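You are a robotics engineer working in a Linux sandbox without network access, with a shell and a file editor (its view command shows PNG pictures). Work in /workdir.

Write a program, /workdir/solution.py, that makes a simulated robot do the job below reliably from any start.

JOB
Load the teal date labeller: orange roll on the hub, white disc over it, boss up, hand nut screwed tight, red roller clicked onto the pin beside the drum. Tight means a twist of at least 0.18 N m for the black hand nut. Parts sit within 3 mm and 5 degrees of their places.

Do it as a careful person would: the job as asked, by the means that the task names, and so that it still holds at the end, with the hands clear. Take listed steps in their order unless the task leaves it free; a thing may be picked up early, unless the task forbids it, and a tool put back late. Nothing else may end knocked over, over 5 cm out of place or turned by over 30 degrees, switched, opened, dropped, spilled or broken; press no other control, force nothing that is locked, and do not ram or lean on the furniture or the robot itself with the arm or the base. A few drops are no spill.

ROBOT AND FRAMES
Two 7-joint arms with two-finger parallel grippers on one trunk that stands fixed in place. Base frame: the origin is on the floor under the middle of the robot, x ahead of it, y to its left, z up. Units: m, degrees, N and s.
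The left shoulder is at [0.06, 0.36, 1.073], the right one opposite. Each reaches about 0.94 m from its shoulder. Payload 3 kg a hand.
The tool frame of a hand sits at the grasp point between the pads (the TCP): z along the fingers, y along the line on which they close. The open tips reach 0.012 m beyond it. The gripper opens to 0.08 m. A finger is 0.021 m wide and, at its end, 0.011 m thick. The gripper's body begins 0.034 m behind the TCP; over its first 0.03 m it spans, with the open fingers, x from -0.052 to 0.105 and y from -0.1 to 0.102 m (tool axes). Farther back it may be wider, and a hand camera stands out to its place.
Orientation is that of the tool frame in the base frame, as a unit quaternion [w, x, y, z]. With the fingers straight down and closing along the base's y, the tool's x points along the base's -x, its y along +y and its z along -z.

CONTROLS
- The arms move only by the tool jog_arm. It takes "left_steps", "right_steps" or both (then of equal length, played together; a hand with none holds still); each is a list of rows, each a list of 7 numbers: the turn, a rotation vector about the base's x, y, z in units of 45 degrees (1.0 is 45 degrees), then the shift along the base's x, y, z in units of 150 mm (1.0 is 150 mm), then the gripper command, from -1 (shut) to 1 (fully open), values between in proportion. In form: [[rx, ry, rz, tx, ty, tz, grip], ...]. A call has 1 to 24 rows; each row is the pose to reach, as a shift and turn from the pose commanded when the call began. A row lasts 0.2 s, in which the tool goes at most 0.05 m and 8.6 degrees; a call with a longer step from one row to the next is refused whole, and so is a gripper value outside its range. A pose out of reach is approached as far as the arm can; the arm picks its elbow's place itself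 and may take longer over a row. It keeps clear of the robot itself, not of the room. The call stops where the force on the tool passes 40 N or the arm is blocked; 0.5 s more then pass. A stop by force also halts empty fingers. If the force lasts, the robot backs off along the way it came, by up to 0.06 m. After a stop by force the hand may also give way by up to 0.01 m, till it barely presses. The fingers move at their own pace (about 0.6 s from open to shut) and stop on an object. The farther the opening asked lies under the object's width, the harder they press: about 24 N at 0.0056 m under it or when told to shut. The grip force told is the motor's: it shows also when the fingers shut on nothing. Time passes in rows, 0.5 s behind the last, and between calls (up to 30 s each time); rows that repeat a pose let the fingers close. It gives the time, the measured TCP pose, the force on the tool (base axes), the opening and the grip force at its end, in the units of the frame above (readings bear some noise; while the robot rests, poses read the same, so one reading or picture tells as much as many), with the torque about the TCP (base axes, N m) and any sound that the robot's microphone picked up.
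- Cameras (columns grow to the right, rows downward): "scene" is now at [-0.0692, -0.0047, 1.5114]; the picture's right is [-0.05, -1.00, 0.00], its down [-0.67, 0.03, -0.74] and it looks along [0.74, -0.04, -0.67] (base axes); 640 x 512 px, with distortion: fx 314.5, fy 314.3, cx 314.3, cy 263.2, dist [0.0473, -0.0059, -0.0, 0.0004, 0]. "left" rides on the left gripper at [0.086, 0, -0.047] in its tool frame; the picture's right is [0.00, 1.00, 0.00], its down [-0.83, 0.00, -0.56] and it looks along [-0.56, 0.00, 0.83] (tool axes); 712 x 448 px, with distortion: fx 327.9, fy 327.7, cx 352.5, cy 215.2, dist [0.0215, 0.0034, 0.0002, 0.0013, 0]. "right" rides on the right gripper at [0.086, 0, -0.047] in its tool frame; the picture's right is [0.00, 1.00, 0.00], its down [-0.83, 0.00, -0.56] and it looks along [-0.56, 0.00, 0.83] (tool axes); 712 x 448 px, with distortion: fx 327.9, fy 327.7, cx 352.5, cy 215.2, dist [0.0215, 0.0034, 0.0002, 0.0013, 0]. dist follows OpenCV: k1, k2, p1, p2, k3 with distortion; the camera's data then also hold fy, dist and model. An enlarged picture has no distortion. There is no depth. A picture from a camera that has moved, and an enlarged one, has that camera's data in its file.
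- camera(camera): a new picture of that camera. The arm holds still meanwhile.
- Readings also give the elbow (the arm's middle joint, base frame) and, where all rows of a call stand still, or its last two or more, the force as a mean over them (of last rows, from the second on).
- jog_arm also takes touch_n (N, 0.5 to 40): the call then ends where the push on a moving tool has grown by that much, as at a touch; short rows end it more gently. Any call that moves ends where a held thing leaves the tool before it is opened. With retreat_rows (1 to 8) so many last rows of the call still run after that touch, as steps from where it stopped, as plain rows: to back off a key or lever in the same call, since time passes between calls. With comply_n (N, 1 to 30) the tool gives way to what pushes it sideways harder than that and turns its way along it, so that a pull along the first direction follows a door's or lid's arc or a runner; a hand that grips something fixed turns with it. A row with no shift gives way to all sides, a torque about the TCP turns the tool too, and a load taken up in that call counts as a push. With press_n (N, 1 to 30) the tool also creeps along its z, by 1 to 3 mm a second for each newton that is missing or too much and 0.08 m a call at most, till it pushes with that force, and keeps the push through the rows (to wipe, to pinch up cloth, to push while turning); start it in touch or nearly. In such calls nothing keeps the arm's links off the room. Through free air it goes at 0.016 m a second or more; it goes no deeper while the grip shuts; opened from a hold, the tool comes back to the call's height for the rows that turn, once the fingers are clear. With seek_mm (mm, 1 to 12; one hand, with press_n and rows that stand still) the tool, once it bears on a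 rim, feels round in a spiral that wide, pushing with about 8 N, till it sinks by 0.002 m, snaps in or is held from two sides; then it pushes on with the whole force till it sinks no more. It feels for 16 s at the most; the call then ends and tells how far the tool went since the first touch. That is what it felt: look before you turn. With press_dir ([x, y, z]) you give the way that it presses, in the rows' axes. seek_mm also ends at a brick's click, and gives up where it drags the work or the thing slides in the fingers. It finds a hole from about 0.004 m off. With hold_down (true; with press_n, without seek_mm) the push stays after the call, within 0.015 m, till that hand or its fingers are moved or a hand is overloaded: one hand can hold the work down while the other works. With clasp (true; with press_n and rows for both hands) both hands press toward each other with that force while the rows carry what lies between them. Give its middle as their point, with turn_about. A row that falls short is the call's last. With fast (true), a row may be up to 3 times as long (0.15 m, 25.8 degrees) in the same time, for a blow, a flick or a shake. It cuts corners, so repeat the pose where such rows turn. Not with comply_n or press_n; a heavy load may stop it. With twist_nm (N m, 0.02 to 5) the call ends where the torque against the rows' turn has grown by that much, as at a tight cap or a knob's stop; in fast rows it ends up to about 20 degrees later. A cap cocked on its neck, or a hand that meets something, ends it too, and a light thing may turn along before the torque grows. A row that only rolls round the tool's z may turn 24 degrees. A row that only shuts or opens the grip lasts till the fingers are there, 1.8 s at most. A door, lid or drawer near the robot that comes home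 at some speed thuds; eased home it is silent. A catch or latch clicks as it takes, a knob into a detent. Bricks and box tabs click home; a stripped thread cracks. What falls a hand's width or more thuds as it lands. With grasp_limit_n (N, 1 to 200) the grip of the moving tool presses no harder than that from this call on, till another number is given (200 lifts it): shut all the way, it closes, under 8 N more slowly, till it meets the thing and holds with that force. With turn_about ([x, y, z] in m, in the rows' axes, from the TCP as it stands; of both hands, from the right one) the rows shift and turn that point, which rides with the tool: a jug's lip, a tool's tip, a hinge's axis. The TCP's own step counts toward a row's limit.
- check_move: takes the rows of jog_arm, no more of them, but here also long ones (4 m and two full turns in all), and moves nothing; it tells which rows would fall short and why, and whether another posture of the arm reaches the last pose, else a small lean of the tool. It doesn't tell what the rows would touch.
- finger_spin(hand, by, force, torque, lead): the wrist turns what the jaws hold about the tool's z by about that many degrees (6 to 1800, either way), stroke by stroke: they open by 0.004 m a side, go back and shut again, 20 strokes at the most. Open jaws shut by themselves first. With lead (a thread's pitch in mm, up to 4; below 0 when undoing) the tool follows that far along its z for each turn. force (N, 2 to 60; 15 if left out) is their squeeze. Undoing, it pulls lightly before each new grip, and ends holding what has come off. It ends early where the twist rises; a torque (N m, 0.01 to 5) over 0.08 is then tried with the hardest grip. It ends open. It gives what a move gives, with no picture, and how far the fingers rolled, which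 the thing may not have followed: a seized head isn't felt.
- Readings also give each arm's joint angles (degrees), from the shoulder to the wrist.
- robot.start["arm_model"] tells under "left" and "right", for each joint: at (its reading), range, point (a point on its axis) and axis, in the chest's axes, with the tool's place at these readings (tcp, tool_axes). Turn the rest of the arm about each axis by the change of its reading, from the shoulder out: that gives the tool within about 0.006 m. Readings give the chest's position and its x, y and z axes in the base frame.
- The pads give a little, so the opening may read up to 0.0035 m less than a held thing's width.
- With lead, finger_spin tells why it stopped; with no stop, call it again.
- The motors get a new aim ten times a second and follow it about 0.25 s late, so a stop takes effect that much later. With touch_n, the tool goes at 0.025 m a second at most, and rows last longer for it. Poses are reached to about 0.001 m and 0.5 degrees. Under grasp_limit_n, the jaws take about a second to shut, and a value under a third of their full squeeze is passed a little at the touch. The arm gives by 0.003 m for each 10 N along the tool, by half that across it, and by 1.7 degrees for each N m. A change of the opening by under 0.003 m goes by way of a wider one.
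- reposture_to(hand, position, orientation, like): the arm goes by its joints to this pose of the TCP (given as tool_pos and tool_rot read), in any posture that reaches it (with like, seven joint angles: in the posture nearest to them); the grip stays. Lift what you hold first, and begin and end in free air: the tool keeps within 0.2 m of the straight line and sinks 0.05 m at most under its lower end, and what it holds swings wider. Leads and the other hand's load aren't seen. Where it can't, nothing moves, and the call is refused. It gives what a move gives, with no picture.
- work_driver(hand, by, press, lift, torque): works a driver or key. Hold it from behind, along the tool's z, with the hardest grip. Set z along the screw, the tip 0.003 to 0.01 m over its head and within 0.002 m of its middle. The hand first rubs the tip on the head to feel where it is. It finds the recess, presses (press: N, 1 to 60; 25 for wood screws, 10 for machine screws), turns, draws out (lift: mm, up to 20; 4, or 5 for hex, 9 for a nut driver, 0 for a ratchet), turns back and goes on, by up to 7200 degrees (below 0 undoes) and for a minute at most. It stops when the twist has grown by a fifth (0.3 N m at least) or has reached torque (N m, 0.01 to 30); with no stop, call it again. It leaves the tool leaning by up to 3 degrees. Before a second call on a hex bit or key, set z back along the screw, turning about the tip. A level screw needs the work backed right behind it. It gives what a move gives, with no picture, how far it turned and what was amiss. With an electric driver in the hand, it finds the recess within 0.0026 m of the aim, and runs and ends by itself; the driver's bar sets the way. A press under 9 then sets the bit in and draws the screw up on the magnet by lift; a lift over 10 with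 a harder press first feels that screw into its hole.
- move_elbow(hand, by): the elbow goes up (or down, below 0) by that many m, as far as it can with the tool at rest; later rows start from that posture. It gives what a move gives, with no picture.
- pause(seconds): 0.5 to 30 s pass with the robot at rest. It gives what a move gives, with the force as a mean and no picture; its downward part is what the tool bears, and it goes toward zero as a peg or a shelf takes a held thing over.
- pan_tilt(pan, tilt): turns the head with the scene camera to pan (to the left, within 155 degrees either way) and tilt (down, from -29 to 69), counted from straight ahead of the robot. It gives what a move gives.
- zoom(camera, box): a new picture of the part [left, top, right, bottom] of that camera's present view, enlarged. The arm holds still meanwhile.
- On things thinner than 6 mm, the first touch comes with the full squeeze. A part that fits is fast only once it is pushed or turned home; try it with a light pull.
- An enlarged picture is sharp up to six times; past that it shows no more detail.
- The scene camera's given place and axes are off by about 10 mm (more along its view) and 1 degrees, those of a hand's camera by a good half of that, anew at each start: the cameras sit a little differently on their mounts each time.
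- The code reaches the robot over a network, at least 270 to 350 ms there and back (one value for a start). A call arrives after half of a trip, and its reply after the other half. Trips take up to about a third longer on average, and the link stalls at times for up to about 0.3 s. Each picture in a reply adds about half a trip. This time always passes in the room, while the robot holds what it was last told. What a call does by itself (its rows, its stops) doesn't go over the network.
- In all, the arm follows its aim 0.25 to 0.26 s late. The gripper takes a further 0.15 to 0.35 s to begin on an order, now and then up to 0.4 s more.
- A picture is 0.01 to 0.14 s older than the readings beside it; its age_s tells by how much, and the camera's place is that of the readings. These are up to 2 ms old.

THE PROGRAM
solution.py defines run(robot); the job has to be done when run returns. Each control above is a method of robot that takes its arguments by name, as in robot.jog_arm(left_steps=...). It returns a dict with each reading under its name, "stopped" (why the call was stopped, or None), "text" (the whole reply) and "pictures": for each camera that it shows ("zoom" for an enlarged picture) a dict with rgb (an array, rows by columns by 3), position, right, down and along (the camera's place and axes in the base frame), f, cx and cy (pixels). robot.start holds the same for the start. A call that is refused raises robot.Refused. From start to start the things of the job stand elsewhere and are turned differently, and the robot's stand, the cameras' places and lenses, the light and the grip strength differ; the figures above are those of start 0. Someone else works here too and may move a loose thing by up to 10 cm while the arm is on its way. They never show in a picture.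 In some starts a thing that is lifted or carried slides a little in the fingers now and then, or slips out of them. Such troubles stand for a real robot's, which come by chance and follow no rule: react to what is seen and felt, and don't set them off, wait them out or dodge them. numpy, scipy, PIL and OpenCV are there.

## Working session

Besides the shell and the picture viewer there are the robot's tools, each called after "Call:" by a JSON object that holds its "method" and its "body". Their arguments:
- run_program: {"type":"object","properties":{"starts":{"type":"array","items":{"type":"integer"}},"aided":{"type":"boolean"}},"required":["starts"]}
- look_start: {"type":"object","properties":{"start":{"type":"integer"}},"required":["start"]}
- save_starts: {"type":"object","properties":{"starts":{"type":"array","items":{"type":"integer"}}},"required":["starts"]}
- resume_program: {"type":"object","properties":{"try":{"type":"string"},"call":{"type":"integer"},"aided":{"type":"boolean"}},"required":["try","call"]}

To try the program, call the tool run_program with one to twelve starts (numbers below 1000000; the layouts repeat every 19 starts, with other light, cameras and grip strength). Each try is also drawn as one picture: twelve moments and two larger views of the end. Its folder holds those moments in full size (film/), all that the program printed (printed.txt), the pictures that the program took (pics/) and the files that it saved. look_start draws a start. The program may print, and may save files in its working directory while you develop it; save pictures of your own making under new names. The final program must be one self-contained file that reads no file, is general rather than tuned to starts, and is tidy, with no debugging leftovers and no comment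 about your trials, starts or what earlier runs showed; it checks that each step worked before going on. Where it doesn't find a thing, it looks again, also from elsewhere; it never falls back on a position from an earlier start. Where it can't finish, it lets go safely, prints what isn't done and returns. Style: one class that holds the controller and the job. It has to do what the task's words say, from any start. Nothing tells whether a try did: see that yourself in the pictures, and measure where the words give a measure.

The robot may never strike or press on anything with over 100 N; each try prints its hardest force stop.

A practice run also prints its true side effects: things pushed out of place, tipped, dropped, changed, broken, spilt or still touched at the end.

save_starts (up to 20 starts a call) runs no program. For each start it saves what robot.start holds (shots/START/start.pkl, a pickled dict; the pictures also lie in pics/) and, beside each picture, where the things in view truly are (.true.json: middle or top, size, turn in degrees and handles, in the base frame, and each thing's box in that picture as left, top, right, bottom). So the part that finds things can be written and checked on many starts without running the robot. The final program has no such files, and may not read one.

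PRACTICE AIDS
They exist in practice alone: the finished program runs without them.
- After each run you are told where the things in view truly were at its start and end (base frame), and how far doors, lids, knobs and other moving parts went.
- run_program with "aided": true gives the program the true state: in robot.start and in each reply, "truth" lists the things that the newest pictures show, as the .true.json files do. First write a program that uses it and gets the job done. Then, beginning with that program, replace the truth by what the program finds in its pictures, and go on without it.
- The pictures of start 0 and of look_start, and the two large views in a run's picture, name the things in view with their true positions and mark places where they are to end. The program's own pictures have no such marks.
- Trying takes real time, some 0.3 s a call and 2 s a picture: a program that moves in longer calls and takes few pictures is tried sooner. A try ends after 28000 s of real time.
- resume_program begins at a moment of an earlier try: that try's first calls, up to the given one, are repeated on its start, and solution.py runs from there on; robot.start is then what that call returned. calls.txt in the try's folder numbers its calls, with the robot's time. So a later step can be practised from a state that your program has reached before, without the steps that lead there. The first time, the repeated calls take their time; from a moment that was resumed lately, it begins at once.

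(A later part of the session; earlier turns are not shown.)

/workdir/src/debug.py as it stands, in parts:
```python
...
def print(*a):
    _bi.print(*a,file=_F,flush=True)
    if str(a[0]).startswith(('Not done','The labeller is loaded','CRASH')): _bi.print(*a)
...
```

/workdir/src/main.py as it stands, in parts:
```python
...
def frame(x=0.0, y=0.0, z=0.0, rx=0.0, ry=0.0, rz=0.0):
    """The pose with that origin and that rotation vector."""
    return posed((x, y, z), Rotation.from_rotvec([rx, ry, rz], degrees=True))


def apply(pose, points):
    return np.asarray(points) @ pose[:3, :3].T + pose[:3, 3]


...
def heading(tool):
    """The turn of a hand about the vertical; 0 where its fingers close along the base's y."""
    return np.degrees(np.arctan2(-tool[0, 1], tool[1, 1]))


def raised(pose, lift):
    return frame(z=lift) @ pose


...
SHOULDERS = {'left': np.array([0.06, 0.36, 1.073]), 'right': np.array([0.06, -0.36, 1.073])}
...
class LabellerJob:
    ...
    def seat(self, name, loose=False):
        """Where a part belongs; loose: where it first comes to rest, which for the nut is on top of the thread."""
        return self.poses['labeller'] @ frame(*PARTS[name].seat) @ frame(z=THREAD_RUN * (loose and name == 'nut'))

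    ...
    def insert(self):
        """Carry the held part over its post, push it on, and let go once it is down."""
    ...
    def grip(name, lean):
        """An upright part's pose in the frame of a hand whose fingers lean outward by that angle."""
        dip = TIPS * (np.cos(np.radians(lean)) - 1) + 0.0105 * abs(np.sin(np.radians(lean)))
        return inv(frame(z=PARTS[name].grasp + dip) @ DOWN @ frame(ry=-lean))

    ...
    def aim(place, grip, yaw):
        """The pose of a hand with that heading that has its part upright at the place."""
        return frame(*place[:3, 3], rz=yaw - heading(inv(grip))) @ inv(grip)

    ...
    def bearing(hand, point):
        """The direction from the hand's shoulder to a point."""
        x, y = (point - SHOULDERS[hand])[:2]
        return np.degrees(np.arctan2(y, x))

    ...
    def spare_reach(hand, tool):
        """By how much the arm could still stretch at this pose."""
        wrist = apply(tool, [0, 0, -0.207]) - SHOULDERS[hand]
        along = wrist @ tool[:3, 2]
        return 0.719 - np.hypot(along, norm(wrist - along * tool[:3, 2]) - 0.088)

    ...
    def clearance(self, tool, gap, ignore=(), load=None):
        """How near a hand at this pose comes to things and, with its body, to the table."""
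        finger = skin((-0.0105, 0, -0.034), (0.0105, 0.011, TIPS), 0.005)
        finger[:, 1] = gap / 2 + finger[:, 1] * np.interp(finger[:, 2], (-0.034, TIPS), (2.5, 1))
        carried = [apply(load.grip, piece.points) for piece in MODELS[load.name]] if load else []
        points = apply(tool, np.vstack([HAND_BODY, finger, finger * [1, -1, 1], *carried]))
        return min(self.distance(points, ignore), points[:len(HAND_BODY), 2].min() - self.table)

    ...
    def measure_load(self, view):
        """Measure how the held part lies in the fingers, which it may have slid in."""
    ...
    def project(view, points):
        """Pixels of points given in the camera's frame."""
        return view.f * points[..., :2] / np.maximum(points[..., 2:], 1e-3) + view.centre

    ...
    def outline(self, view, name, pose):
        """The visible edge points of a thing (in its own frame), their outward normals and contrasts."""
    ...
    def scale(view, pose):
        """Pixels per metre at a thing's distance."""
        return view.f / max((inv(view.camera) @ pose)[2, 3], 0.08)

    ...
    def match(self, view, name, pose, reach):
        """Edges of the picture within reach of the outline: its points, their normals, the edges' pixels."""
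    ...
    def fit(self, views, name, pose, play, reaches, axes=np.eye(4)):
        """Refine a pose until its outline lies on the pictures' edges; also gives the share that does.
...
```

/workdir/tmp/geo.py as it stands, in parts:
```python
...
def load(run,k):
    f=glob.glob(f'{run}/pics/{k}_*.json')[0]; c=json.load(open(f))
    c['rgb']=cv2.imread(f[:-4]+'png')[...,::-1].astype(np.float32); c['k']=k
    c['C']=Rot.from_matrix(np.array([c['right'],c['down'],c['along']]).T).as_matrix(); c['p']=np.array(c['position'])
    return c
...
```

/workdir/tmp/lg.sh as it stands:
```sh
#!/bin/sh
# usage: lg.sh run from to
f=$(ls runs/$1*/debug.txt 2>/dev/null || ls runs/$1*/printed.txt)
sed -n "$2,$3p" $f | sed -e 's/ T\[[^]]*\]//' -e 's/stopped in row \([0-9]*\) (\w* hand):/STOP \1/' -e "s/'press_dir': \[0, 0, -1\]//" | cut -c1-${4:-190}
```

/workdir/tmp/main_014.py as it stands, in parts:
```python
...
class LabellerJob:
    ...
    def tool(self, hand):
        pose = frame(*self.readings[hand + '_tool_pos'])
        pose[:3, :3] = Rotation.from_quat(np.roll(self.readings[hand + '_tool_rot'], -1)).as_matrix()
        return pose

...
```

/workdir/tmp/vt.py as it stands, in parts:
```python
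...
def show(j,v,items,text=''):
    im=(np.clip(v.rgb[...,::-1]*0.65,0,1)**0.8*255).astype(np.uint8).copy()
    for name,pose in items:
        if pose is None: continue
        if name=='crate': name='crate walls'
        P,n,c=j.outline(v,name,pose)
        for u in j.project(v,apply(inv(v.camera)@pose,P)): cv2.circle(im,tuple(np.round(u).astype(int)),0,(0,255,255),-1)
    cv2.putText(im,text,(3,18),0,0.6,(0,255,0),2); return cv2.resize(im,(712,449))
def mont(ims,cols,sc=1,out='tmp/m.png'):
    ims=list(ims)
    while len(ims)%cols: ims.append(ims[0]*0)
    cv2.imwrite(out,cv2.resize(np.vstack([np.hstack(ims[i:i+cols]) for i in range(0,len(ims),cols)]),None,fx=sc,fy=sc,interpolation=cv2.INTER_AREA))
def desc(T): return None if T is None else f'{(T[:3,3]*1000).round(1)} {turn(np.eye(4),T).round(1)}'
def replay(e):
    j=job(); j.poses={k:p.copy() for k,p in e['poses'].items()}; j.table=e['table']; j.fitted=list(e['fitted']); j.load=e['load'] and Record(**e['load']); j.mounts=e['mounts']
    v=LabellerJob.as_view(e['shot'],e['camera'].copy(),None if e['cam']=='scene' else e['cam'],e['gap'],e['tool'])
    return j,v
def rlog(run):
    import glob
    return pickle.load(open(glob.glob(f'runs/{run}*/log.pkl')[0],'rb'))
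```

Call:
{"method": "run_program", "body": {"starts": [0,3,5,6,7,9], "aided": true}}

```text
start 0: the program ran to its end; ended at 466 s after 253 calls; force stops 0; side effects: none; picture: runs/017_start0/film.png
truly, at the start (base frame, m): date labeller middle [0.634, -0.038, 0.887], turned 14.0 degrees; orange label roll middle [0.583, 0.153, 0.861], turned 45.0 degrees; white guide disc middle [0.704, 0.151, 0.858], turned -52.0 degrees; black hand nut middle [0.658, -0.21, 0.858], turned 68.0 degrees; red ink roller middle [0.721, -0.152, 0.87], turned -10.0 degrees; bench scale tare button middle [0.789, 0.275, 0.869], slid to -0.0 (shut 0.0, open 0.002)
truly, at the end (base frame, m): date labeller middle [0.635, -0.037, 0.887], turned 14.0 degrees; orange label roll middle [0.592, -0.048, 0.885], turned 28.0 degrees; white guide disc middle [0.592, -0.048, 0.904], turned -76.0 degrees; black hand nut middle [0.591, -0.048, 0.921], turned 58.0 degrees; red ink roller middle [0.664, -0.007, 0.894], turned -47.0 degrees
truly, parts that move: bench scale tare button slides from 0 (shut) to 2 (open) mm: -0 at the start, -0 to -0 on the way, -0 at the end; ink pad lid turns from 0 (shut) to 175 (open) degrees: -0 at the start, -0 to -0 on the way, -0 at the end; scale power switch turns from -9 (shut) to 9 (open) degrees: -9 at the start, -9 to -9 on the way, -9 at the end; print key slides from 0 (shut) to 3 (open) mm: -0 at the start, -0 to -0 on the way, -0 at the end; printer lid latch slides from 0 (shut) to 7 (open) mm: -0 at the start, -0 to -0 on the way, -0 at the end; printer power switch turns from -9 (shut) to 9 (open) degrees: -9 at the start, -9 to -9 on the way, -9 at the end
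The labeller is loaded.

start 3: the program ran to its end; ended at 595 s after 352 calls; force stops 0; side effects: none; picture: runs/017_start3/film.png
truly, at the start (base frame, m): date labeller middle [0.693, -0.006, 0.887], turned -87.0 degrees; orange label roll middle [0.703, 0.231, 0.861], turned -132.0 degrees; white guide disc middle [0.802, 0.165, 0.858], turned 104.0 degrees; black hand nut middle [0.591, -0.04, 0.858], turned 154.0 degrees; red ink roller middle [0.827, 0.047, 0.87], turned -63.0 degrees; bench scale tare button middle [0.839, 0.325, 0.869], slid to -0.0 (shut 0.0, open 0.002); scale power switch middle [0.839, 0.438, 0.872], turned to -9.0 degrees (shut -9.0, open 9.0); goods-in card middle [0.891, 0.212, 0.85], turned -84.0 degrees
truly, at the end (base frame, m): date labeller middle [0.694, -0.007, 0.887], turned -88.0 degrees; orange label roll middle [0.693, 0.039, 0.885], turned -148.0 degrees; white guide disc middle [0.693, 0.038, 0.904], turned 91.0 degrees; black hand nut middle [0.693, 0.038, 0.921], turned 148.0 degrees; red ink roller middle [0.718, -0.042, 0.894], turned -151.0 degrees
truly, parts that move: bench scale tare button slides from 0 (shut) to 2 (open) mm: -0 at the start, -0 to -0 on the way, -0 at the end; scale power switch turns from -9 (shut) to 9 (open) degrees: -9 at the start, -9 to -9 on the way, -9 at the end; ink pad lid turns from 0 (shut) to 175 (open) degrees: -0 at the start, -0 to -0 on the way, -0 at the end; print key slides from 0 (shut) to 3 (open) mm: -0 at the start, -0 to -0 on the way, -0 at the end; printer lid latch slides from 0 (shut) to 7 (open) mm: -0 at the start, -0 to -0 on the way, -0 at the end
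The labeller is loaded.

start 5: the program ran to its end; ended at 552 s after 332 calls; force stops 0; side effects: none; picture: runs/017_start5/film.png
truly, at the start (base frame, m): date labeller middle [0.791, -0.121, 0.887], turned 139.0 degrees; orange label roll middle [0.677, 0.087, 0.861], turned 53.0 degrees; white guide disc middle [0.803, 0.121, 0.858], turned -170.0 degrees; black hand nut middle [0.632, -0.233, 0.858], turned 59.0 degrees; red ink roller middle [0.749, -0.261, 0.87], turned 41.0 degrees; bench scale tare button middle [0.889, 0.225, 0.869], slid to -0.0 (shut 0.0, open 0.002)
truly, at the end (base frame, m): date labeller middle [0.79, -0.121, 0.887], turned 138.0 degrees; orange label roll middle [0.824, -0.151, 0.885], turned 32.0 degrees; white guide disc middle [0.824, -0.151, 0.904], turned 173.0 degrees; black hand nut middle [0.824, -0.152, 0.921], turned 38.0 degrees; red ink roller middle [0.749, -0.114, 0.894], turned 132.0 degrees
truly, parts that move: bench scale tare button slides from 0 (shut) to 2 (open) mm: -0 at the start, -0 to -0 on the way, -0 at the end; ink pad lid turns from 0 (shut) to 175 (open) degrees: -0 at the start, -0 to -0 on the way, -0 at the end; scale power switch turns from -9 (shut) to 9 (open) degrees: -9 at the start, -9 to -9 on the way, -9 at the end; printer power switch turns from -9 (shut) to 9 (open) degrees: -9 at the start, -9 to -9 on the way, -9 at the end; print key slides from 0 (shut) to 3 (open) mm: -0 at the start, -0 to -0 on the way, -0 at the end; printer lid latch slides from 0 (shut) to 7 (open) mm: -0 at the start, -0 to -0 on the way, -0 at the end
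The labeller is loaded.

start 6: the program ran to its end; ended at 139 s after 76 calls; force stops 0; side effects: none; picture: runs/017_start6/film.png
truly, at the start (base frame, m): date labeller middle [0.644, -0.068, 0.887], turned 86.0 degrees; orange label roll middle [0.568, 0.119, 0.861], turned 34.0 degrees; white guide disc middle [0.764, -0.033, 0.858], turned 71.0 degrees; black hand nut middle [0.548, -0.071, 0.858], turned 170.0 degrees; red ink roller middle [0.776, -0.109, 0.87], turned -10.0 degrees; bench scale tare button middle [0.789, 0.225, 0.869], slid to -0.0 (shut 0.0, open 0.002); scale power switch middle [0.789, 0.338, 0.872], turned to -9.0 degrees (shut -9.0, open 9.0); bench scale middle [0.875, 0.28, 0.859], turned -90.0 degrees; goods-in card middle [0.855, 0.095, 0.85], turned -87.0 degrees
truly, at the end (base frame, m): date labeller middle [0.676, 0.027, 0.887], turned 87.0 degrees; orange label roll middle [0.673, -0.018, 0.885], turned 25.0 degrees; white guide disc middle [0.764, -0.033, 0.858], turned 71.0 degrees; black hand nut middle [0.548, -0.071, 0.858], turned 170.0 degrees; red ink roller middle [0.776, -0.109, 0.87], turned -10.0 degrees
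truly, parts that move: bench scale tare button slides from 0 (shut) to 2 (open) mm: -0 at the start, -0 to -0 on the way, -0 at the end; scale power switch turns from -9 (shut) to 9 (open) degrees: -9 at the start, -9 to -9 on the way, -9 at the end; ink pad lid turns from 0 (shut) to 175 (open) degrees: -0 at the start, -0 to -0 on the way, -0 at the end
Not done: put the disc over the roll; put the nut on the stud; screw the nut tight; click the roller onto its pin

start 7: the program ran to its end; ended at 462 s after 243 calls; force stops 0; side effects: none; picture: runs/017_start7/film.png
truly, at the start (base frame, m): date labeller middle [0.641, 0.039, 0.887], turned 103.0 degrees; orange label roll middle [0.611, 0.33, 0.861], turned 52.0 degrees; white guide disc middle [0.744, 0.229, 0.858], turned -142.0 degrees; black hand nut middle [0.582, -0.111, 0.858], turned -107.0 degrees; red ink roller middle [0.508, -0.01, 0.87], turned 147.0 degrees; bench scale tare button middle [0.739, 0.375, 0.869], slid to -0.0 (shut 0.0, open 0.002); scale power switch middle [0.739, 0.488, 0.872], turned to -9.0 degrees (shut -9.0, open 9.0); goods-in card middle [0.832, 0.268, 0.85], turned -87.0 degrees; bench scale middle [0.825, 0.43, 0.859], turned -90.0 degrees
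truly, at the end (base frame, m): date labeller middle [0.64, 0.038, 0.887], turned 103.0 degrees; orange label roll middle [0.65, -0.006, 0.885], turned 23.0 degrees; white guide disc middle [0.649, -0.006, 0.904], turned -139.0 degrees; black hand nut middle [0.65, -0.006, 0.921], turned -112.0 degrees; red ink roller middle [0.611, 0.068, 0.894], turned 177.0 degrees
truly, parts that move: bench scale tare button slides from 0 (shut) to 2 (open) mm: -0 at the start, -0 to -0 on the way, -0 at the end; scale power switch turns from -9 (shut) to 9 (open) degrees: -9 at the start, -9 to -9 on the way, -9 at the end; ink pad lid turns from 0 (shut) to 175 (open) degrees: -0 at the start, -0 to -0 on the way, -0 at the end; print key slides from 0 (shut) to 3 (open) mm: -0 at the start, -0 to -0 on the way, -0 at the end; printer lid latch slides from 0 (shut) to 7 (open) mm: -0 at the start, -0 to -0 on the way, -0 at the end; printer power switch turns from -9 (shut) to 9 (open) degrees: -9 at the start, -9 to -9 on the way, -9 at the end
The labeller is loaded.

start 9: the program ran to its end; ended at 454 s after 243 calls; force stops 0; side effects: none; picture: runs/017_start9/film.png
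truly, at the start (base frame, m): date labeller middle [0.66, 0.038, 0.887], turned -165.0 degrees; orange label roll middle [0.637, 0.2, 0.861], turned -48.0 degrees; white guide disc middle [0.739, 0.233, 0.858], turned -142.0 degrees; black hand nut middle [0.571, -0.113, 0.858], turned 84.0 degrees; red ink roller middle [0.797, -0.033, 0.87], turned 33.0 degrees
truly, at the end (base frame, m): date labeller middle [0.66, 0.04, 0.887], turned -165.0 degrees; orange label roll middle [0.704, 0.051, 0.885], turned -58.0 degrees; white guide disc middle [0.704, 0.051, 0.904], turned -158.0 degrees; black hand nut middle [0.704, 0.051, 0.921], turned 80.0 degrees; red ink roller middle [0.631, 0.009, 0.894], turned 12.0 degrees
truly, parts that move: bench scale tare button slides from 0 (shut) to 2 (open) mm: -0 at the start, -0 to -0 on the way, -0 at the end; ink pad lid turns from 0 (shut) to 175 (open) degrees: -0 at the start, -0 to -0 on the way, -0 at the end; scale power switch turns from -9 (shut) to 9 (open) degrees: -9 at the start, -9 to -9 on the way, -9 at the end; print key slides from 0 (shut) to 3 (open) mm: -0 at the start, -0 to -0 on the way, -0 at the end
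The labeller is loaded.
```

```bash
cd /workdir; cat > tmp/sum.sh <<'E'
#!/bin/sh
for d in runs/$1_start*; do echo "== ${d#runs/}: $(grep -c 'snap' $d/debug.txt) snaps, $(grep -c seek_mm $d/debug.txt) seeks; $(tail -1 $d/debug.txt)"; grep -v -e '^ ' -e '^Done' -e '^real' -e 'is loaded' $d/debug.txt | cut -c1-130 | uniq -c; grep TWISTS $d/debug.txt | cut -c1-170; done
E
chmod +x tmp/sum.sh; tmp/sum.sh 017; n=$(grep -n "Done: screw" runs/017_start0/debug.txt | cut -d: -f1); tmp/lg.sh 017_start0 $((n+22)) $((n+70)) 200
```

```text
== 017_start0: 1 snaps, 1 seeks; real 502 cpu 22 calls 253 sim 466.2
      1 Trying to put the disc over the roll: the disc is no longer where it was.
  TWISTS [0.13, 0.21]
  TWISTS [0.34, 0.47]
== 017_start3: 1 snaps, 1 seeks; real 658 cpu 26 calls 352 sim 594.6
      2 Trying to put the nut on the stud: the nut cannot be lined up with its post.
  TWISTS [0.18, 0.13, 0.18]
  TWISTS [0.34, 0.33, 0.32]
== 017_start5: 1 snaps, 1 seeks; real 624 cpu 16 calls 332 sim 552.1
  TWISTS [0.14, 0.19, 0.11, 0.24, 0.37]
  TWISTS [0.31, 0.29, 0.4]
== 017_start6: 0 snaps, 0 seeks; real 149 cpu 27 calls 76 sim 138.6
     10 Trying to put the disc over the roll: no hand can get at the disc.
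      1 Not done: put the disc over the roll; put the nut on the stud; screw the nut tight; click the roller onto its pin
== 017_start7: 1 snaps, 1 seeks; real 524 cpu 18 calls 243 sim 461.8
  TWISTS [0.14, 0.13]
  TWISTS [0.23, 0.27, 0.31]
== 017_start9: 1 snaps, 1 seeks; real 532 cpu 18 calls 243 sim 453.7
  TWISTS [0.14, 0.13, 0.12, 0.3, 0.31]
  TWISTS [0.33, 0.24, 0.17, 0.23, 0.39]
   c239 t445.5 r n8  at [664.1  -5.8 974.4] yaw -20 err [-0.8 -0.1 -1. ] 0.4 F[0.0, -0.5, -0.5] gap 0.0126 23.8  
   c240 t446.8 r n2  at [664.4  -4.8 947.6] yaw -20 err [-0.5  0.9  0.1] 0.5 F[-0.6, -0.3, -0.5] gap 0.0126 24.5  
  LOOK 42 c241 right hover
  fit roller [measure_load] [662.8  -2.9 909.8] yaw -37.3 slant 0.6 share 0.98 moved [-0.7  1.1  0.9] truth [0.662, -0.004, 0.929] yaw -47.0 tilt 0 [0.909, 0.949]
  LOAD roller change [ 1.1  0.8 -0.9] [0.4 0.6 0. ] now [ 1.3  0.8 37.8]
  fit labeller [follow_labeller] [635.7 -36.  850.4] yaw 14.2 slant 0.0 share 0.84 moved [0.4 0.  0. ] truth [0.635, -0.037, 0.887] yaw 14.0 tilt 0 [0.85, 0.924]
   c242 t448.6 r n1 {'touch_n': 4} at [666.8  -7.8 939.5] yaw -20 err [ 1.1 -0.8 -0.1] 0.5 F[-0.1, -0.3, 0.4] gap 0.0126 24.4  
  LOOK 43 c243 right hover
  fit roller [measure_load] [665.7  -5.4 901.9] yaw -36.9 slant 0.2 share 0.98 moved [ 0.   0.1 -0. ] truth [0.665, -0.007, 0.922] yaw -47.0 tilt 1 [0.901, 0.942]
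  LOAD roller change [-0.   0.1  0. ] [-0.  -0.4  0. ] now [ 1.2  0.9 37.8]
  fit labeller [follow_labeller] [635.8 -36.  850.4] yaw 14.2 slant 0.0 share 0.88 moved [0.2 0.  0. ] truth [0.635, -0.037, 0.887] yaw 14.0 tilt 0 [0.85, 0.924]
   c244 t450.4 r n1 {'touch_n': 4} at [666.3  -7.5 935.2] yaw -20 err [ 0.3 -0.4  0.6] 0.4 F[-0.7, -0.1, 0.4] gap 0.0126 24.0  
  LOOK 44 c245 right hover
  fit roller [measure_load] [665.3  -6.1 896.7] yaw -36.9 slant 0.8 share 1.00 moved [0.1 0.  0. ] truth [0.665, -0.007, 0.916] yaw -47.0 tilt 1 [0.896, 0.936]
  LOAD roller change [-0.1  0.1 -0. ] [-0.2 -0.6 -0. ] now [ 1.1  1.  37.8]
  fit labeller [follow_labeller] [635.9 -36.3 850.4] yaw 14.2 slant 0.0 share 0.88 moved [ 0.1 -0.3  0. ] truth [0.635, -0.037, 0.887] yaw 14.0 tilt 0 [0.85, 0.924]
   c246 t453.8 r n8 {'touch_n': 4} at [666.6  -7.9 912.5] yaw -20 err [ 0.3 -0.5  0.3] 0.3 F[1.2, 0.0, -2.0] gap 0.0126 24.0 STOP 8 the force on the tool changed by as muc {'heard': 'snap'}
   c247 t455.5 r n4 {'press_n': 10, , 'comply_n': 2} at [666.6  -7.9 912.4] yaw -20 err [ 0.   0.  -0.1] 0.4 F[-0.5, -0.5, 7.8] gap 0.0126 24.1  
  LOOK 45 c248 right insert
  fit roller [measure_load] [664.9  -5.8 874.9] yaw -36.9 slant 0.3 share 1.00 moved [-0.2 -0.1  0.3] truth [0.664, -0.007, 0.894] yaw -47.0 tilt 0 [0.874, 0.914]
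  LOAD roller change [ 0.2 -0.2 -0.3] [0.  0.3 0. ] now [ 1.3  0.8 37.5]
   c249 t458.1 r n2  at [666.6  -7.9 912.4] yaw -20 err [ 0.6 -0.8  0. ] 0.0 F[0.5, 0.1, 0.2] gap 0.0247 0.1  
   c250 t459.8 r n4  at [666.7  -9.2 955.9] yaw -20 err [ 0.1 -1.3 -6.5] 0.0 F[0.6, -0.8, 0.2] gap 0.0247 0.1  
  LOOK 46 c251 right insert
  fit labeller [follow_labeller] [635.6 -35.9 850.4] yaw 14.2 slant 0.0 share 0.85 moved [-0.3  0.4  0. ] truth [0.635, -0.037, 0.887] yaw 14.0 tilt 0 [0.85, 0.924]
  fit roller [place_part] [664.9  -5.7 874.9] yaw -36.9 slant 0.3 share 1.00 moved [-0.1  0.1 -0. ] truth [0.664, -0.007, 0.894] yaw -47.0 tilt 0 [0.874, 0.914]
Done: click the roller onto its pin.
   c252 t462.1 r n3  at [ 665.4   -9.3 1070. ] yaw -20 err [-0.9 -1.  -0.4] 0.2 F[0.4, 0.4, -0.9] gap 0.0247 0.0  
   c253 t466.2 r n12  at [ 401.4 -367.4 1200.5] yaw -0 err [1.4 2.6 0.5] 0.3 F[-0.1, 0.6, 0.4] gap 0.0247 0.1  
Done: clear the hands.
The labeller is loaded.
real 502 cpu 22 calls 253 sim 466.2
```

```bash
cd /workdir && n=$(grep -n "Done: put the roll" runs/017_start6/debug.txt | cut -d: -f1); tmp/lg.sh 017_start6 $n $((n+12)) 170; grep "crate" runs/017_start6/debug.txt | cut -c1-170; python3 - <<'E'
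import sys; sys.path.insert(0,'tmp')
from vt import *
log=rlog('017_start6'); print(len(log)); e=log[-1]; j,v=replay(e)
for k,p in j.poses.items(): print(k,desc(p))
for hand in SHOULDERS:
  for lean in (0,14,28,-14):
    g=j.grip('disc',lean); pl=j.poses['disc']; r=[]
    for tw in range(-100,101,20):
        T=j.aim(pl,g,j.bearing(hand,pl[:3,3])+tw); r.append((round(j.spare_reach(hand,T)*1000),round(min(j.clearance(raised(T,z),0.046,['disc']) for z in (0,.025,.05))*1000)))
    print(hand,lean,r)
mont([show(j,v,list(j.poses.items()))],1,1.3)
E
```

```text
Done: put the roll on the hub.
   c61 t106.8 l n4  at [ 673.5  -15.1 1070.5] yaw -32 err [-0.3  2.4  0.2] 0.1 F[0.4, 0.6, -0.9] gap 0.0662 0.1  
   c62 t110.2 l n13  at [ 398.5  395.7 1200.4] yaw -0 err [-1.5 -4.3  0.4] 0.3 F[-1.0, 1.2, 0.0] gap 0.0662 0.0  
   c63 t111.3 l n1  at [ 400.4  401.  1199.6] yaw -0 err [ 0.4  1.  -0.4] 0.4 F[-0.5, -0.4, -0.4] gap 0.0662 0.0  
   c64 t114.2 r n10  at [ 614.3  -63.3 1066.9] yaw 28 err [ 0.2 -1.6 -3.4] 0.3 F[0.5, 0.4, 1.1] gap 0.0792 0.1  
  LOOK 20 c65 right look_from_above
  fit labeller [follow_labeller] [676.3  27.  850.3] yaw 86.8 slant 0.0 share 0.78 moved [0.4 1.7 0. ] truth [0.676, 0.027, 0.887] yaw 87.0 tilt 0 [0.85, 0.924]
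  find disc [764.4 -33.5 850.3] yaw -0.0 slant 0.0 truth [0.764, -0.033, 0.858] yaw 71.0 tilt 0 [0.85, 0.866]
  find nut [547.3 -71.3 850.3] yaw 35.3 slant 0.0 truth [0.548, -0.071, 0.858] yaw 170.0 tilt 0 [0.85, 0.867]
  find roller [ 777.1 -109.2  850.3] yaw -0.0 slant 0.0 truth [0.776, -0.109, 0.87] yaw -10.0 tilt 0 [0.85, 0.89]
Trying to put the disc over the roll: no hand can get at the disc.
   c66 t117.3 r n1  at [ 614.6  -59.9 1070.9] yaw 28 err [-0.2  0.4  0.6] 0.1 F[0.6, -0.9, -0.8] gap 0.0792 0.0  
  LOOK 21 c67 right look_from_above
  fit crate walls [map_crate] [1022.5 -140.2  850.3] yaw -179.6 slant 0.0 share 0.58 moved [4.1 6.7 0. ] 
  fit crate walls [map_crate] [ 973.1 -186.6  850.3] yaw -89.6 slant 0.0 share 0.44 moved [-45.3 -39.7   0. ] 
30
labeller [675.7  26.4 850.3] [ 0.   0.  86.8]
crate [1022.5 -140.2  850.3] [  -0.    -0.  -179.6]
disc [763.7 -33.8 850.2] [0. 0. 0.]
nut [547.1 -71.6 850.3] [ 0.   0.  35.5]
roller [ 777.  -109.4  850.2] [0. 0. 0.]
roll [672.7 -18.6 874.4] [-0.  -0.1 -6.1]
left 0 [(1, -41), (1, -46), (1, -44), (1, -39), (1, -16), (1, -1), (1, 0), (1, 3), (1, -21), (1, -41), (1, -46)]
left 14 [(-10, -56), (8, -48), (24, -44), (37, -29), (45, -8), (48, -11), (45, -11), (37, -11), (24, -10), (8, -33), (-10, -44)]
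left 28 [(-23, -60), (11, -48), (42, -44), (66, -17), (80, -9), (85, -11), (80, -10), (66, -10), (42, -6), (11, -23), (-23, -40)]
left -14 [(8, -33), (-10, -44), (-26, -44), (-40, -57), (-49, -33), (-52, -20), (-49, -21), (-40, -21), (-26, -41), (-10, -56), (8, -48)]
right 0 [(31, -47), (31, -24), (31, -4), (31, 0), (31, -1), (31, -13), (31, -36), (31, -48), (31, -44), (31, -47), (31, -24)]
right 14 [(21, -37), (38, -13), (55, -8), (67, -11), (76, -11), (78, -1), (76, -27), (67, -42), (55, -44), (38, -54), (21, -39)]
right 28 [(8, -25), (42, -9), (73, -9), (96, -11), (111, -11), (115, -9), (111, -17), (96, -36), (73, -44), (42, -59), (8, -55)]
right -14 [(38, -54), (21, -39), (4, -23), (-9, -21), (-18, -22), (-22, -34), (-18, -53), (-9, -51), (4, -44), (21, -37), (38, -13)]
```

View /workdir/tmp/m.png

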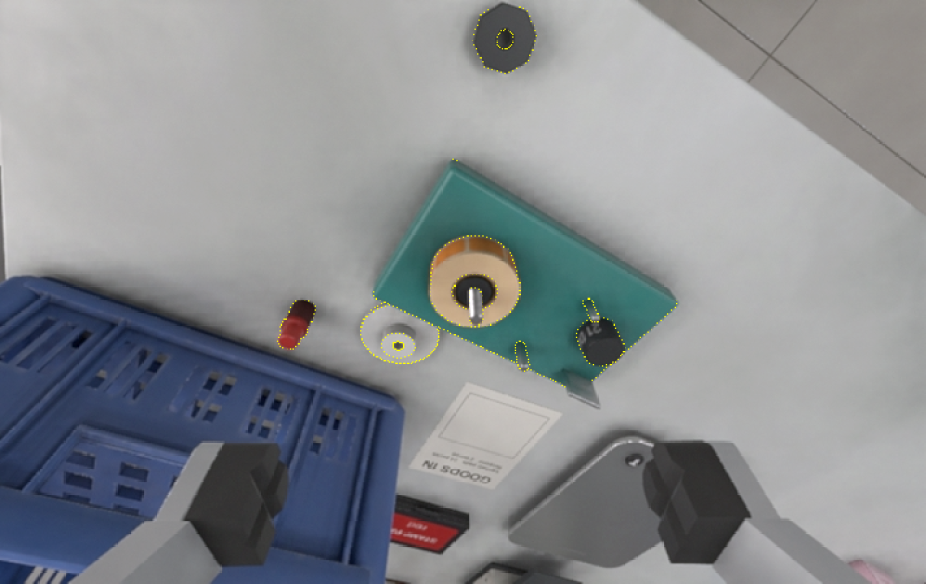

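```bash
cd /workdir && n=$(grep -n "cannot be lined" runs/017_start3/debug.txt | head -1 | cut -d: -f1); tmp/lg.sh 017_start3 $((n-42)) $((n)) 165 | grep -v "^   c" | head -34; grep -h -B3 -A3 seek_mm runs/017_start*/debug.txt | grep -E "^   c" | sed -e 's/ T\[[^]]*\]//' -e "s/'press_dir': \[0, 0, -1\]//" | cut -c1-210
```

```text
  LOOK 32 c111 right look_from_above
  fit labeller [follow_labeller] [694.9  -5.9 850.5] yaw -87.5 slant 0.0 share 0.96 moved [-0.6  1.   0. ] truth [0.693, -0.006, 0.887] yaw -87.0 tilt 0 [0.85, 0.924
  find roller None truth [0.827, 0.047, 0.87] yaw -63.0 tilt 0 [0.85, 0.89]
  LOOK 33 c114 right hover
  fit nut [measure_load] [691.9  39.9 939.9] yaw 39.2 slant 0.2 share 0.94 moved [-0.2 -0.2  0.2] truth [0.691, 0.04, 0.947] yaw 174.0 tilt 1 [0.938, 0.955]
  LOAD nut change [ 0.3 -0.  -0.2] [0.1 0.  0.2] now [ 1.9 -0.6 13.9]
  fit labeller [follow_labeller] [695.6  -7.  850.5] yaw -87.5 slant 0.0 share 0.60 moved [ 0.6 -1.2  0. ] truth [0.693, -0.006, 0.887] yaw -87.0 tilt 0 [0.85, 0.924
  LOOK 34 c117 right look_from_above
  fit labeller [follow_labeller] [695.1  -6.  850.5] yaw -87.4 slant 0.0 share 0.96 moved [ 0.1 -0.1  0. ] truth [0.693, -0.006, 0.887] yaw -87.0 tilt 0 [0.85, 0.924
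  find roller None truth [0.827, 0.047, 0.87] yaw -63.0 tilt 0 [0.85, 0.89]
  LOOK 35 c120 right hover
  fit nut [measure_load] [692.9  40.7 938.4] yaw 39.5 slant 0.1 share 0.93 moved [-0.  -0.1  0.1] truth [0.692, 0.041, 0.945] yaw 174.0 tilt 1 [0.936, 0.954]
  LOAD nut change [ 0.1 -0.  -0.1] [0.1 0.1 0.1] now [ 2.  -0.7 13.8]
  fit labeller [follow_labeller] [695.7  -7.2 850.5] yaw -87.4 slant 0.0 share 0.59 moved [ 0.6 -1.2  0. ] truth [0.693, -0.006, 0.887] yaw -87.0 tilt 0 [0.85, 0.924
  LOOK 36 c123 right look_from_above
  fit labeller [follow_labeller] [695.   -6.  850.5] yaw -87.5 slant 0.0 share 0.96 moved [-0. -0.  0.] truth [0.693, -0.006, 0.887] yaw -87.0 tilt 0 [0.85, 0.924]
  find roller None truth [0.827, 0.047, 0.87] yaw -63.0 tilt 0 [0.85, 0.89]
  LOOK 37 c126 right hover
  fit nut [measure_load] [692.1  38.9 939.5] yaw 39.5 slant 0.3 share 0.93 moved [ 0.1 -0.   0. ] truth [0.691, 0.04, 0.946] yaw 174.0 tilt 1 [0.938, 0.955]
  LOAD nut change [-0.  -0.1 -0. ] [0. 0. 0.] now [ 2.  -0.7 13.8]
  fit labeller [follow_labeller] [695.7  -7.  850.5] yaw -87.5 slant 0.0 share 0.63 moved [ 0.7 -1.   0. ] truth [0.693, -0.006, 0.887] yaw -87.0 tilt 0 [0.85, 0.924
  LOOK 38 c128 right hover
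  fit nut [measure_load] [693.2  38.  931.7] yaw 39.3 slant 0.4 share 0.88 moved [-0.  -0.1  0.1] truth [0.692, 0.039, 0.938] yaw 174.0 tilt 1 [0.929, 0.947]
  LOAD nut change [ 0.1 -0.  -0.1] [-0.   0.2 -0.3] now [ 2.  -0.7 13.7]
  fit labeller [follow_labeller] [695.6  -6.9 850.5] yaw -87.3 slant 0.0 share 0.56 moved [-0.1  0.1  0. ] truth [0.693, -0.006, 0.887] yaw -87.0 tilt 0 [0.85, 0.924
  LOOK 39 c131 right look_from_above
  fit labeller [follow_labeller] [694.9  -6.4 850.5] yaw -87.4 slant 0.0 share 0.96 moved [-0.8  0.6  0. ] truth [0.693, -0.006, 0.887] yaw -87.0 tilt 0 [0.85, 0.924
  find roller None truth [0.827, 0.047, 0.87] yaw -63.0 tilt 0 [0.85, 0.89]
Trying to put the nut on the stud: the nut cannot be lined up with its post.
   c125 t223.2 r n2 {'touch_n': 4} at [593.  -48.  939.3] yaw 30 err [1.1 0.1 5.1] 0.4 F[0.8, -0.5, 0.2] gap 0.0308 24.3 stopped in row 2 (right hand): the force on the tool changed by as muc 
   c126 t228.8 r n2 {'press_n': 10, , 'seek_mm': 3} at [592.  -48.2 934.1] yaw 31 err [-1.  -0.2 -5.2] 0.4 F[0.8, 0.6, 1.1] gap 0.0306 24.1 stopped in row 2 (right hand): it sank and bears again, or is held fro
   c215 t348.6 r n3 {'touch_n': 4} at [694.5  39.1 940.3] yaw 32 err [ 0.4 -0.6  5.7] 0.3 F[-0.6, -0.3, 1.0] gap 0.0308 21.6 stopped in row 3 (right hand): the force on the tool changed by as muc 
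   c216 t355.3 r n2 {'press_n': 10, , 'seek_mm': 3} at [692.   39.4 935.4] yaw 32 err [-2.5  0.3 -4.9] 0.3 F[1.2, 1.1, 0.4] gap 0.0304 21.2 stopped in row 2 (right hand): it sank and bears again, or is held fro
   c109 t188.4 r n3 {'touch_n': 4} at [ 824.8 -150.8  940.3] yaw 15 err [ 0.4 -0.1  4.8] 0.2 F[-0.8, -0.1, -0.8] gap 0.0306 35.0 stopped in row 3 (right hand): the force on the tool changed by as muc 
   c110 t193.6 r n2 {'press_n': 10, , 'seek_mm': 3} at [ 824.1 -151.   935.9] yaw 15 err [-0.7 -0.2 -4.4] 0.4 F[0.2, 0.7, 0.8] gap 0.0306 34.8 stopped in row 2 (right hand): it sank and bears again, or is held 
   c84 t157.4 l n11 {'touch_n': 4} at [651.6  -5.  942.6] yaw -32 err [ 0.4  0.3 27.1] 0.1 F[-0.2, 0.8, -1.1] gap 0.0242 37.3 stopped in row 3 (left hand): the force on the tool changed by as much 
   c85 t164.8 l n2 {'press_n': 10, , 'seek_mm': 3} at [649.2  -5.3 915.6] yaw -32 err [ -2.4  -0.3 -27. ] 0.2 F[-0.2, 0.0, 1.6] gap 0.0242 37.4 stopped in row 2 (left hand): it sank and bears again, or is held 
   c107 t195.8 l n3 {'touch_n': 4} at [703.3  48.3 938.2] yaw -26 err [-0.9  0.3  3.9] 0.4 F[0.3, -0.1, 0.5] gap 0.031 37.4 stopped in row 3 (left hand): the force on the tool changed by as much 
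   c108 t201.6 l n2 {'press_n': 10, , 'seek_mm': 3} at [703.5  49.3 934.1] yaw -26 err [ 0.2  1.  -4.1] 0.9 F[-0.6, 0.7, 1.1] gap 0.0308 36.6 stopped in row 2 (left hand): it sank and bears again, or is held fr
```

```bash
cd /workdir && cat > tmp/cal.py <<'E'
import sys; sys.path.insert(0,'tmp')
from vt import *
from scipy.optimize import least_squares
from multiprocessing import Pool
def solve(V,L,usef,fprior=0.01):
    p=np.zeros(10); f0=V[0][1].f; C=[v.camera.copy() for j,v in V]
    for reach in (0.004,0.002,0.0015):
        ms=[]
        for (j,v),c in zip(V,C):
            v.f=f0*(1+p[9]); v.camera=c@frame(*p[3:9]); ms.append(j.match(v,'labeller',frame(p[0],p[1])@L@frame(rz=p[2]),reach))
        def res(p):
            T=frame(p[0],p[1])@L@frame(rz=p[2]); r=[]
            for (j,v),c,(P,n,px,_) in zip(V,C,ms):
                q=apply(inv(c@frame(*p[3:9]))@T,P); r.append(((f0*(1+p[9]*usef)*q[:,:2]/q[:,2:]+v.centre-px)*n).sum(1))
            return np.concatenate(r)
        p=least_squares(res,p,loss='cauchy',f_scale=0.7,x_scale=[1e-3]*2+[.1]+[1e-3]*3+[.1]*3+[1e-3]).x
    return frame(*p[3:9]),p[9]*usef
def metric(e,X,df,zfree):
    j,v=replay(e); v.camera=v.camera@X; v.f*=1+df; n=j.load.name
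    L,sh=j.fit([v],'labeller',j.poses['labeller'],(0.002,0.002,0.002*zfree,0,0,1.5),(0.005,0.0025,0.0012))
    j.poses['labeller']=L
    for _ in range(2): j.measure_load(v)
    P=v.tool@j.load.grip; d=(P[:3,3]-j.seat(n,True)[:3,3])*1000; d=frame(rz=-heading(v.tool))[:3,:3]@d
    return f'{d[0]:5.1f}{d[1]:5.1f}{d[2]:5.1f} ({sh:.2f})'
def one(run):
    log=rlog(run); out=[]
    for h in SHOULDERS:
        ins=[e for e in log if e['who']=='insert' and e['load'] and e['cam']==h and e['load']['name']!='roll']
        if not ins: continue
        far=[e for e in log[1:11] if e['cam']==h]; near=[e for e in log if e['cam']==h and e['who']=='hover'][:1]
        K=ins[0]['mounts'][h]
        def mkv(es):
            V=[]
            for e in es:
                j,v=replay(e); v.camera=v.camera@inv(e['mounts'][h])@K; j.table=ins[0]['table']; V.append((j,v))
            return V
        L=[e for e in log if 'labeller' in e['poses'] and e['who']=='pick'][0]['poses']['labeller']
        X1,_=solve(mkv(far+near),L,0); X2,df=solve(mkv(far+near),L,1); X3,df3=solve(mkv(far),L,1)
        out.append(f'{run} {h} df {df*100:.2f} faronly {df3*100:.2f}')
        for e in ins: out.append(f"   {e['load']['name']:7}A{metric(e,np.eye(4),0,0)} | B{metric(e,np.eye(4),0,1)} | near{metric(e,X1,0,0)} | f{metric(e,X2,df,0)} | f+z{metric(e,X2,df,1)}")
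    return '\n'.join(out)
with Pool(2) as P:
    for r in P.map(one,sys.argv[1:]): print(r)
E
python3 tmp/cal.py 017_start0 017_start3 017_start5 017_start7 017_start9
```

```text
multiprocessing.pool.RemoteTraceback: 
"""
Traceback (most recent call last):
  File "/workdir/tmp/cal.py", line 40, in one
    for e in ins: out.append(f"   {e['load']['name']:7}A{metric(e,np.eye(4),0,0)} | B{metric(e,np.eye(4),0,1)} | near{metric(e,X1,0,0)} | f{metric(e,X2,df,0)} | f+z{metric(e,X2,df,1)}")
                                                                                                                      ~~~~~~^^^^^^^^^^
  File "/workdir/tmp/cal.py", line 22, in metric
    for _ in range(2): j.measure_load(v)
                       ~~~~~~~~~~~~~~^^^
  File "/workdir/src/main.py", line 781, in measure_load
    raise RuntimeError(f'the {name} cannot be made out between the fingers')
RuntimeError: the roller cannot be made out between the fingers
"""

The above exception was the direct cause of the following exception:

Traceback (most recent call last):
  File "/workdir/tmp/cal.py", line 43, in <module>
    for r in P.map(one,sys.argv[1:]): print(r)
             ~~~~~^^^^^^^^^^^^^^^^^^
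RuntimeError: the roller cannot be made out between the fingers
```

```bash
cd /workdir && sed -i 's/    for _ in range(2): j.measure_load(v)/    try: j.measure_load(v); j.measure_load(v)\n    except RuntimeError: return " fail "+desc(X)/' tmp/cal.py && python3 tmp/cal.py 017_start0 017_start3 017_start5 017_start7 017_start9
```

```text
017_start0 left df -0.67 faronly -0.58
   disc   A -1.0  0.1  0.8 (0.56) | B  0.6  0.7  0.1 (0.65) | near -0.6  0.4  0.8 (0.56) | f  0.7  0.7 -0.0 (0.65) | f+z  0.9  0.7 -0.1 (0.65)
017_start0 right df -0.35 faronly 0.11
   nut    A -0.3  0.2  0.5 (0.91) | B -0.2  0.1 -0.1 (0.94) | near -0.3  0.2  0.2 (0.93) | f -0.1  0.2 -0.1 (0.94) | f+z -0.1  0.2 -0.2 (0.94)
   roller A -0.7  0.3  0.5 (0.73) | B -0.1  0.1  0.1 (0.80) | near -0.4  0.2  0.3 (0.78) | f -0.0  0.1  0.0 (0.80) | f+z  0.0  0.1 -0.0 (0.82)
017_start3 left df -0.68 faronly -0.70
   disc   A  0.5 -0.2  0.8 (0.67) | B  0.6 -0.1  0.1 (0.71) | near  0.5 -0.2  0.6 (0.70) | f  0.8 -0.0 -0.1 (0.72) | f+z  0.7 -0.0  0.1 (0.73)
   roller A -0.8  0.1  0.6 (0.71) | B -0.0 -0.1  0.1 (0.73) | near -0.6  0.2  0.6 (0.73) | f -0.1 -0.0  0.1 (0.71) | f+z  0.2 -0.2 -0.1 (0.70)
017_start3 right df -0.68 faronly 0.04
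   nut    A -1.1  0.6  1.2 (0.65) | B -0.6 -0.1  0.2 (0.81) | near -0.8  0.0  0.4 (0.82) | f -0.7 -0.1  0.0 (0.87) | f+z -0.7 -0.1  0.1 (0.85)
017_start5 right df -0.44 faronly -0.88
   disc   A  0.6  0.0  0.4 (0.83) | B  0.6  0.1  0.4 (0.85) | near  0.6  0.1  0.2 (0.85) | f  0.6  0.2  0.1 (0.85) | f+z  0.6  0.1  0.4 (0.84)
   nut    A -1.1 -0.1  0.4 (0.78) | B -0.9  0.2 -0.0 (0.79) | near -0.9  0.0  0.1 (0.80) | f -0.8  0.1 -0.1 (0.81) | f+z -0.9  0.1 -0.1 (0.81)
   roller A  0.8 -0.0 -0.5 (0.81) | B  0.8 -0.0 -0.5 (0.81) | near  1.3 -0.2 -0.8 (0.79) | f  1.5 -0.3 -1.0 (0.79) | f+z  0.6 -0.1 -0.6 (0.81)
017_start7 left df -0.09 faronly -0.57
   disc   A -0.5 -0.4  0.2 (0.61) | B -0.4 -0.4  0.1 (0.60) | near -0.5 -0.4  0.3 (0.60) | f -0.5 -0.4  0.2 (0.59) | f+z -0.3 -0.3  0.1 (0.60)
017_start7 right df -0.67 faronly -0.57
   nut    A -0.3  0.1 -0.1 (0.80) | B -0.2  0.1 -0.5 (0.82) | near -0.2  0.2 -0.2 (0.81) | f  0.1  0.1 -0.8 (0.89) | f+z  0.1  0.1 -0.7 (0.85)
   roller A -0.7  0.0  1.6 (0.84) | B -0.6 -0.0  1.5 (0.84) | near -0.4 -0.1  1.5 (0.88) | f  0.5 -0.4  1.0 (0.79) | f+z -0.5 -0.1  1.5 (0.88)
017_start9 left df -0.19 faronly -0.39
   disc   A  0.2 -0.1  0.5 (0.73) | B  0.2 -0.2  0.3 (0.73) | near  0.2 -0.2  0.3 (0.73) | f  0.2 -0.2  0.2 (0.73) | f+z  0.2 -0.2  0.3 (0.73)
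   nut    A -0.6  0.1 -0.2 (0.75) | B -0.6  0.1 -0.3 (0.75) | near -0.5 -0.1 -0.4 (0.76) | f -0.5 -0.1 -0.5 (0.76) | f+z -0.6  0.0 -0.3 (0.76)
017_start9 right df -1.29 faronly -0.29
   roller A  0.3 -0.4  0.2 (0.62) | B  0.8  0.0 -0.6 (0.92) | near fail [-3.4  1.   0.5] [ 0.2  0.7 -0.2] | f 18.0  1.7 -5.2 (0.86) | f+z 18.0  1.7 -5.2 (0.86)
```

```bash
cd /workdir && cat > tmp/res.py <<'E'
import sys; sys.path.insert(0,'tmp')
from vt import *
ims=[]
for a in sys.argv[1:]:
    run,i=a.split(':'); log=rlog(run)
    e=log[int(i)] if i.isdigit() else [e for e in log if e['who']=='insert' and e['load'] and e['load']['name']==i][0]
    j,v=replay(e)
    if j.load: j.measure_load(v)
    pose,share=j.fit([v],'labeller',j.poses['labeller'],(0.002,0.002,0,0,0,1.5,0,0,0.0015),(0.005,0.0025,0.0012))
    P,n,px,cnt=j.match(v,'labeller',pose,0.002)
    pr=j.project(v,apply(inv(v.camera)@pose,P)); m=((px-pr)*n).sum(1)
    im=(np.clip(v.rgb[...,::-1]*0.65,0,1)**0.8*255).astype(np.uint8).copy()
    for u in j.project(v,apply(inv(v.camera)@pose,j.outline(v,'labeller',pose)[0])): cv2.circle(im,tuple(np.round(u).astype(int)),1,(255,0,255),-1)
    for u,nn,d in zip(pr,n,m): cv2.line(im,tuple(np.round(u).astype(int)),tuple(np.round(u+nn*d*5).astype(int)),(0,255,255) if abs(d)<max(1.2,0.0006*j.scale(v,pose)) else (0,0,255),2)
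    cv2.putText(im,f'{a} {share:.2f}',(3,18),0,0.6,(0,255,0),2); ims.append(im)
mont(ims,2,0.9)
E
python3 tmp/res.py 017_start0:disc 017_start7:disc 017_start3:38 017_start3:roller
```

```text
(no output)
```

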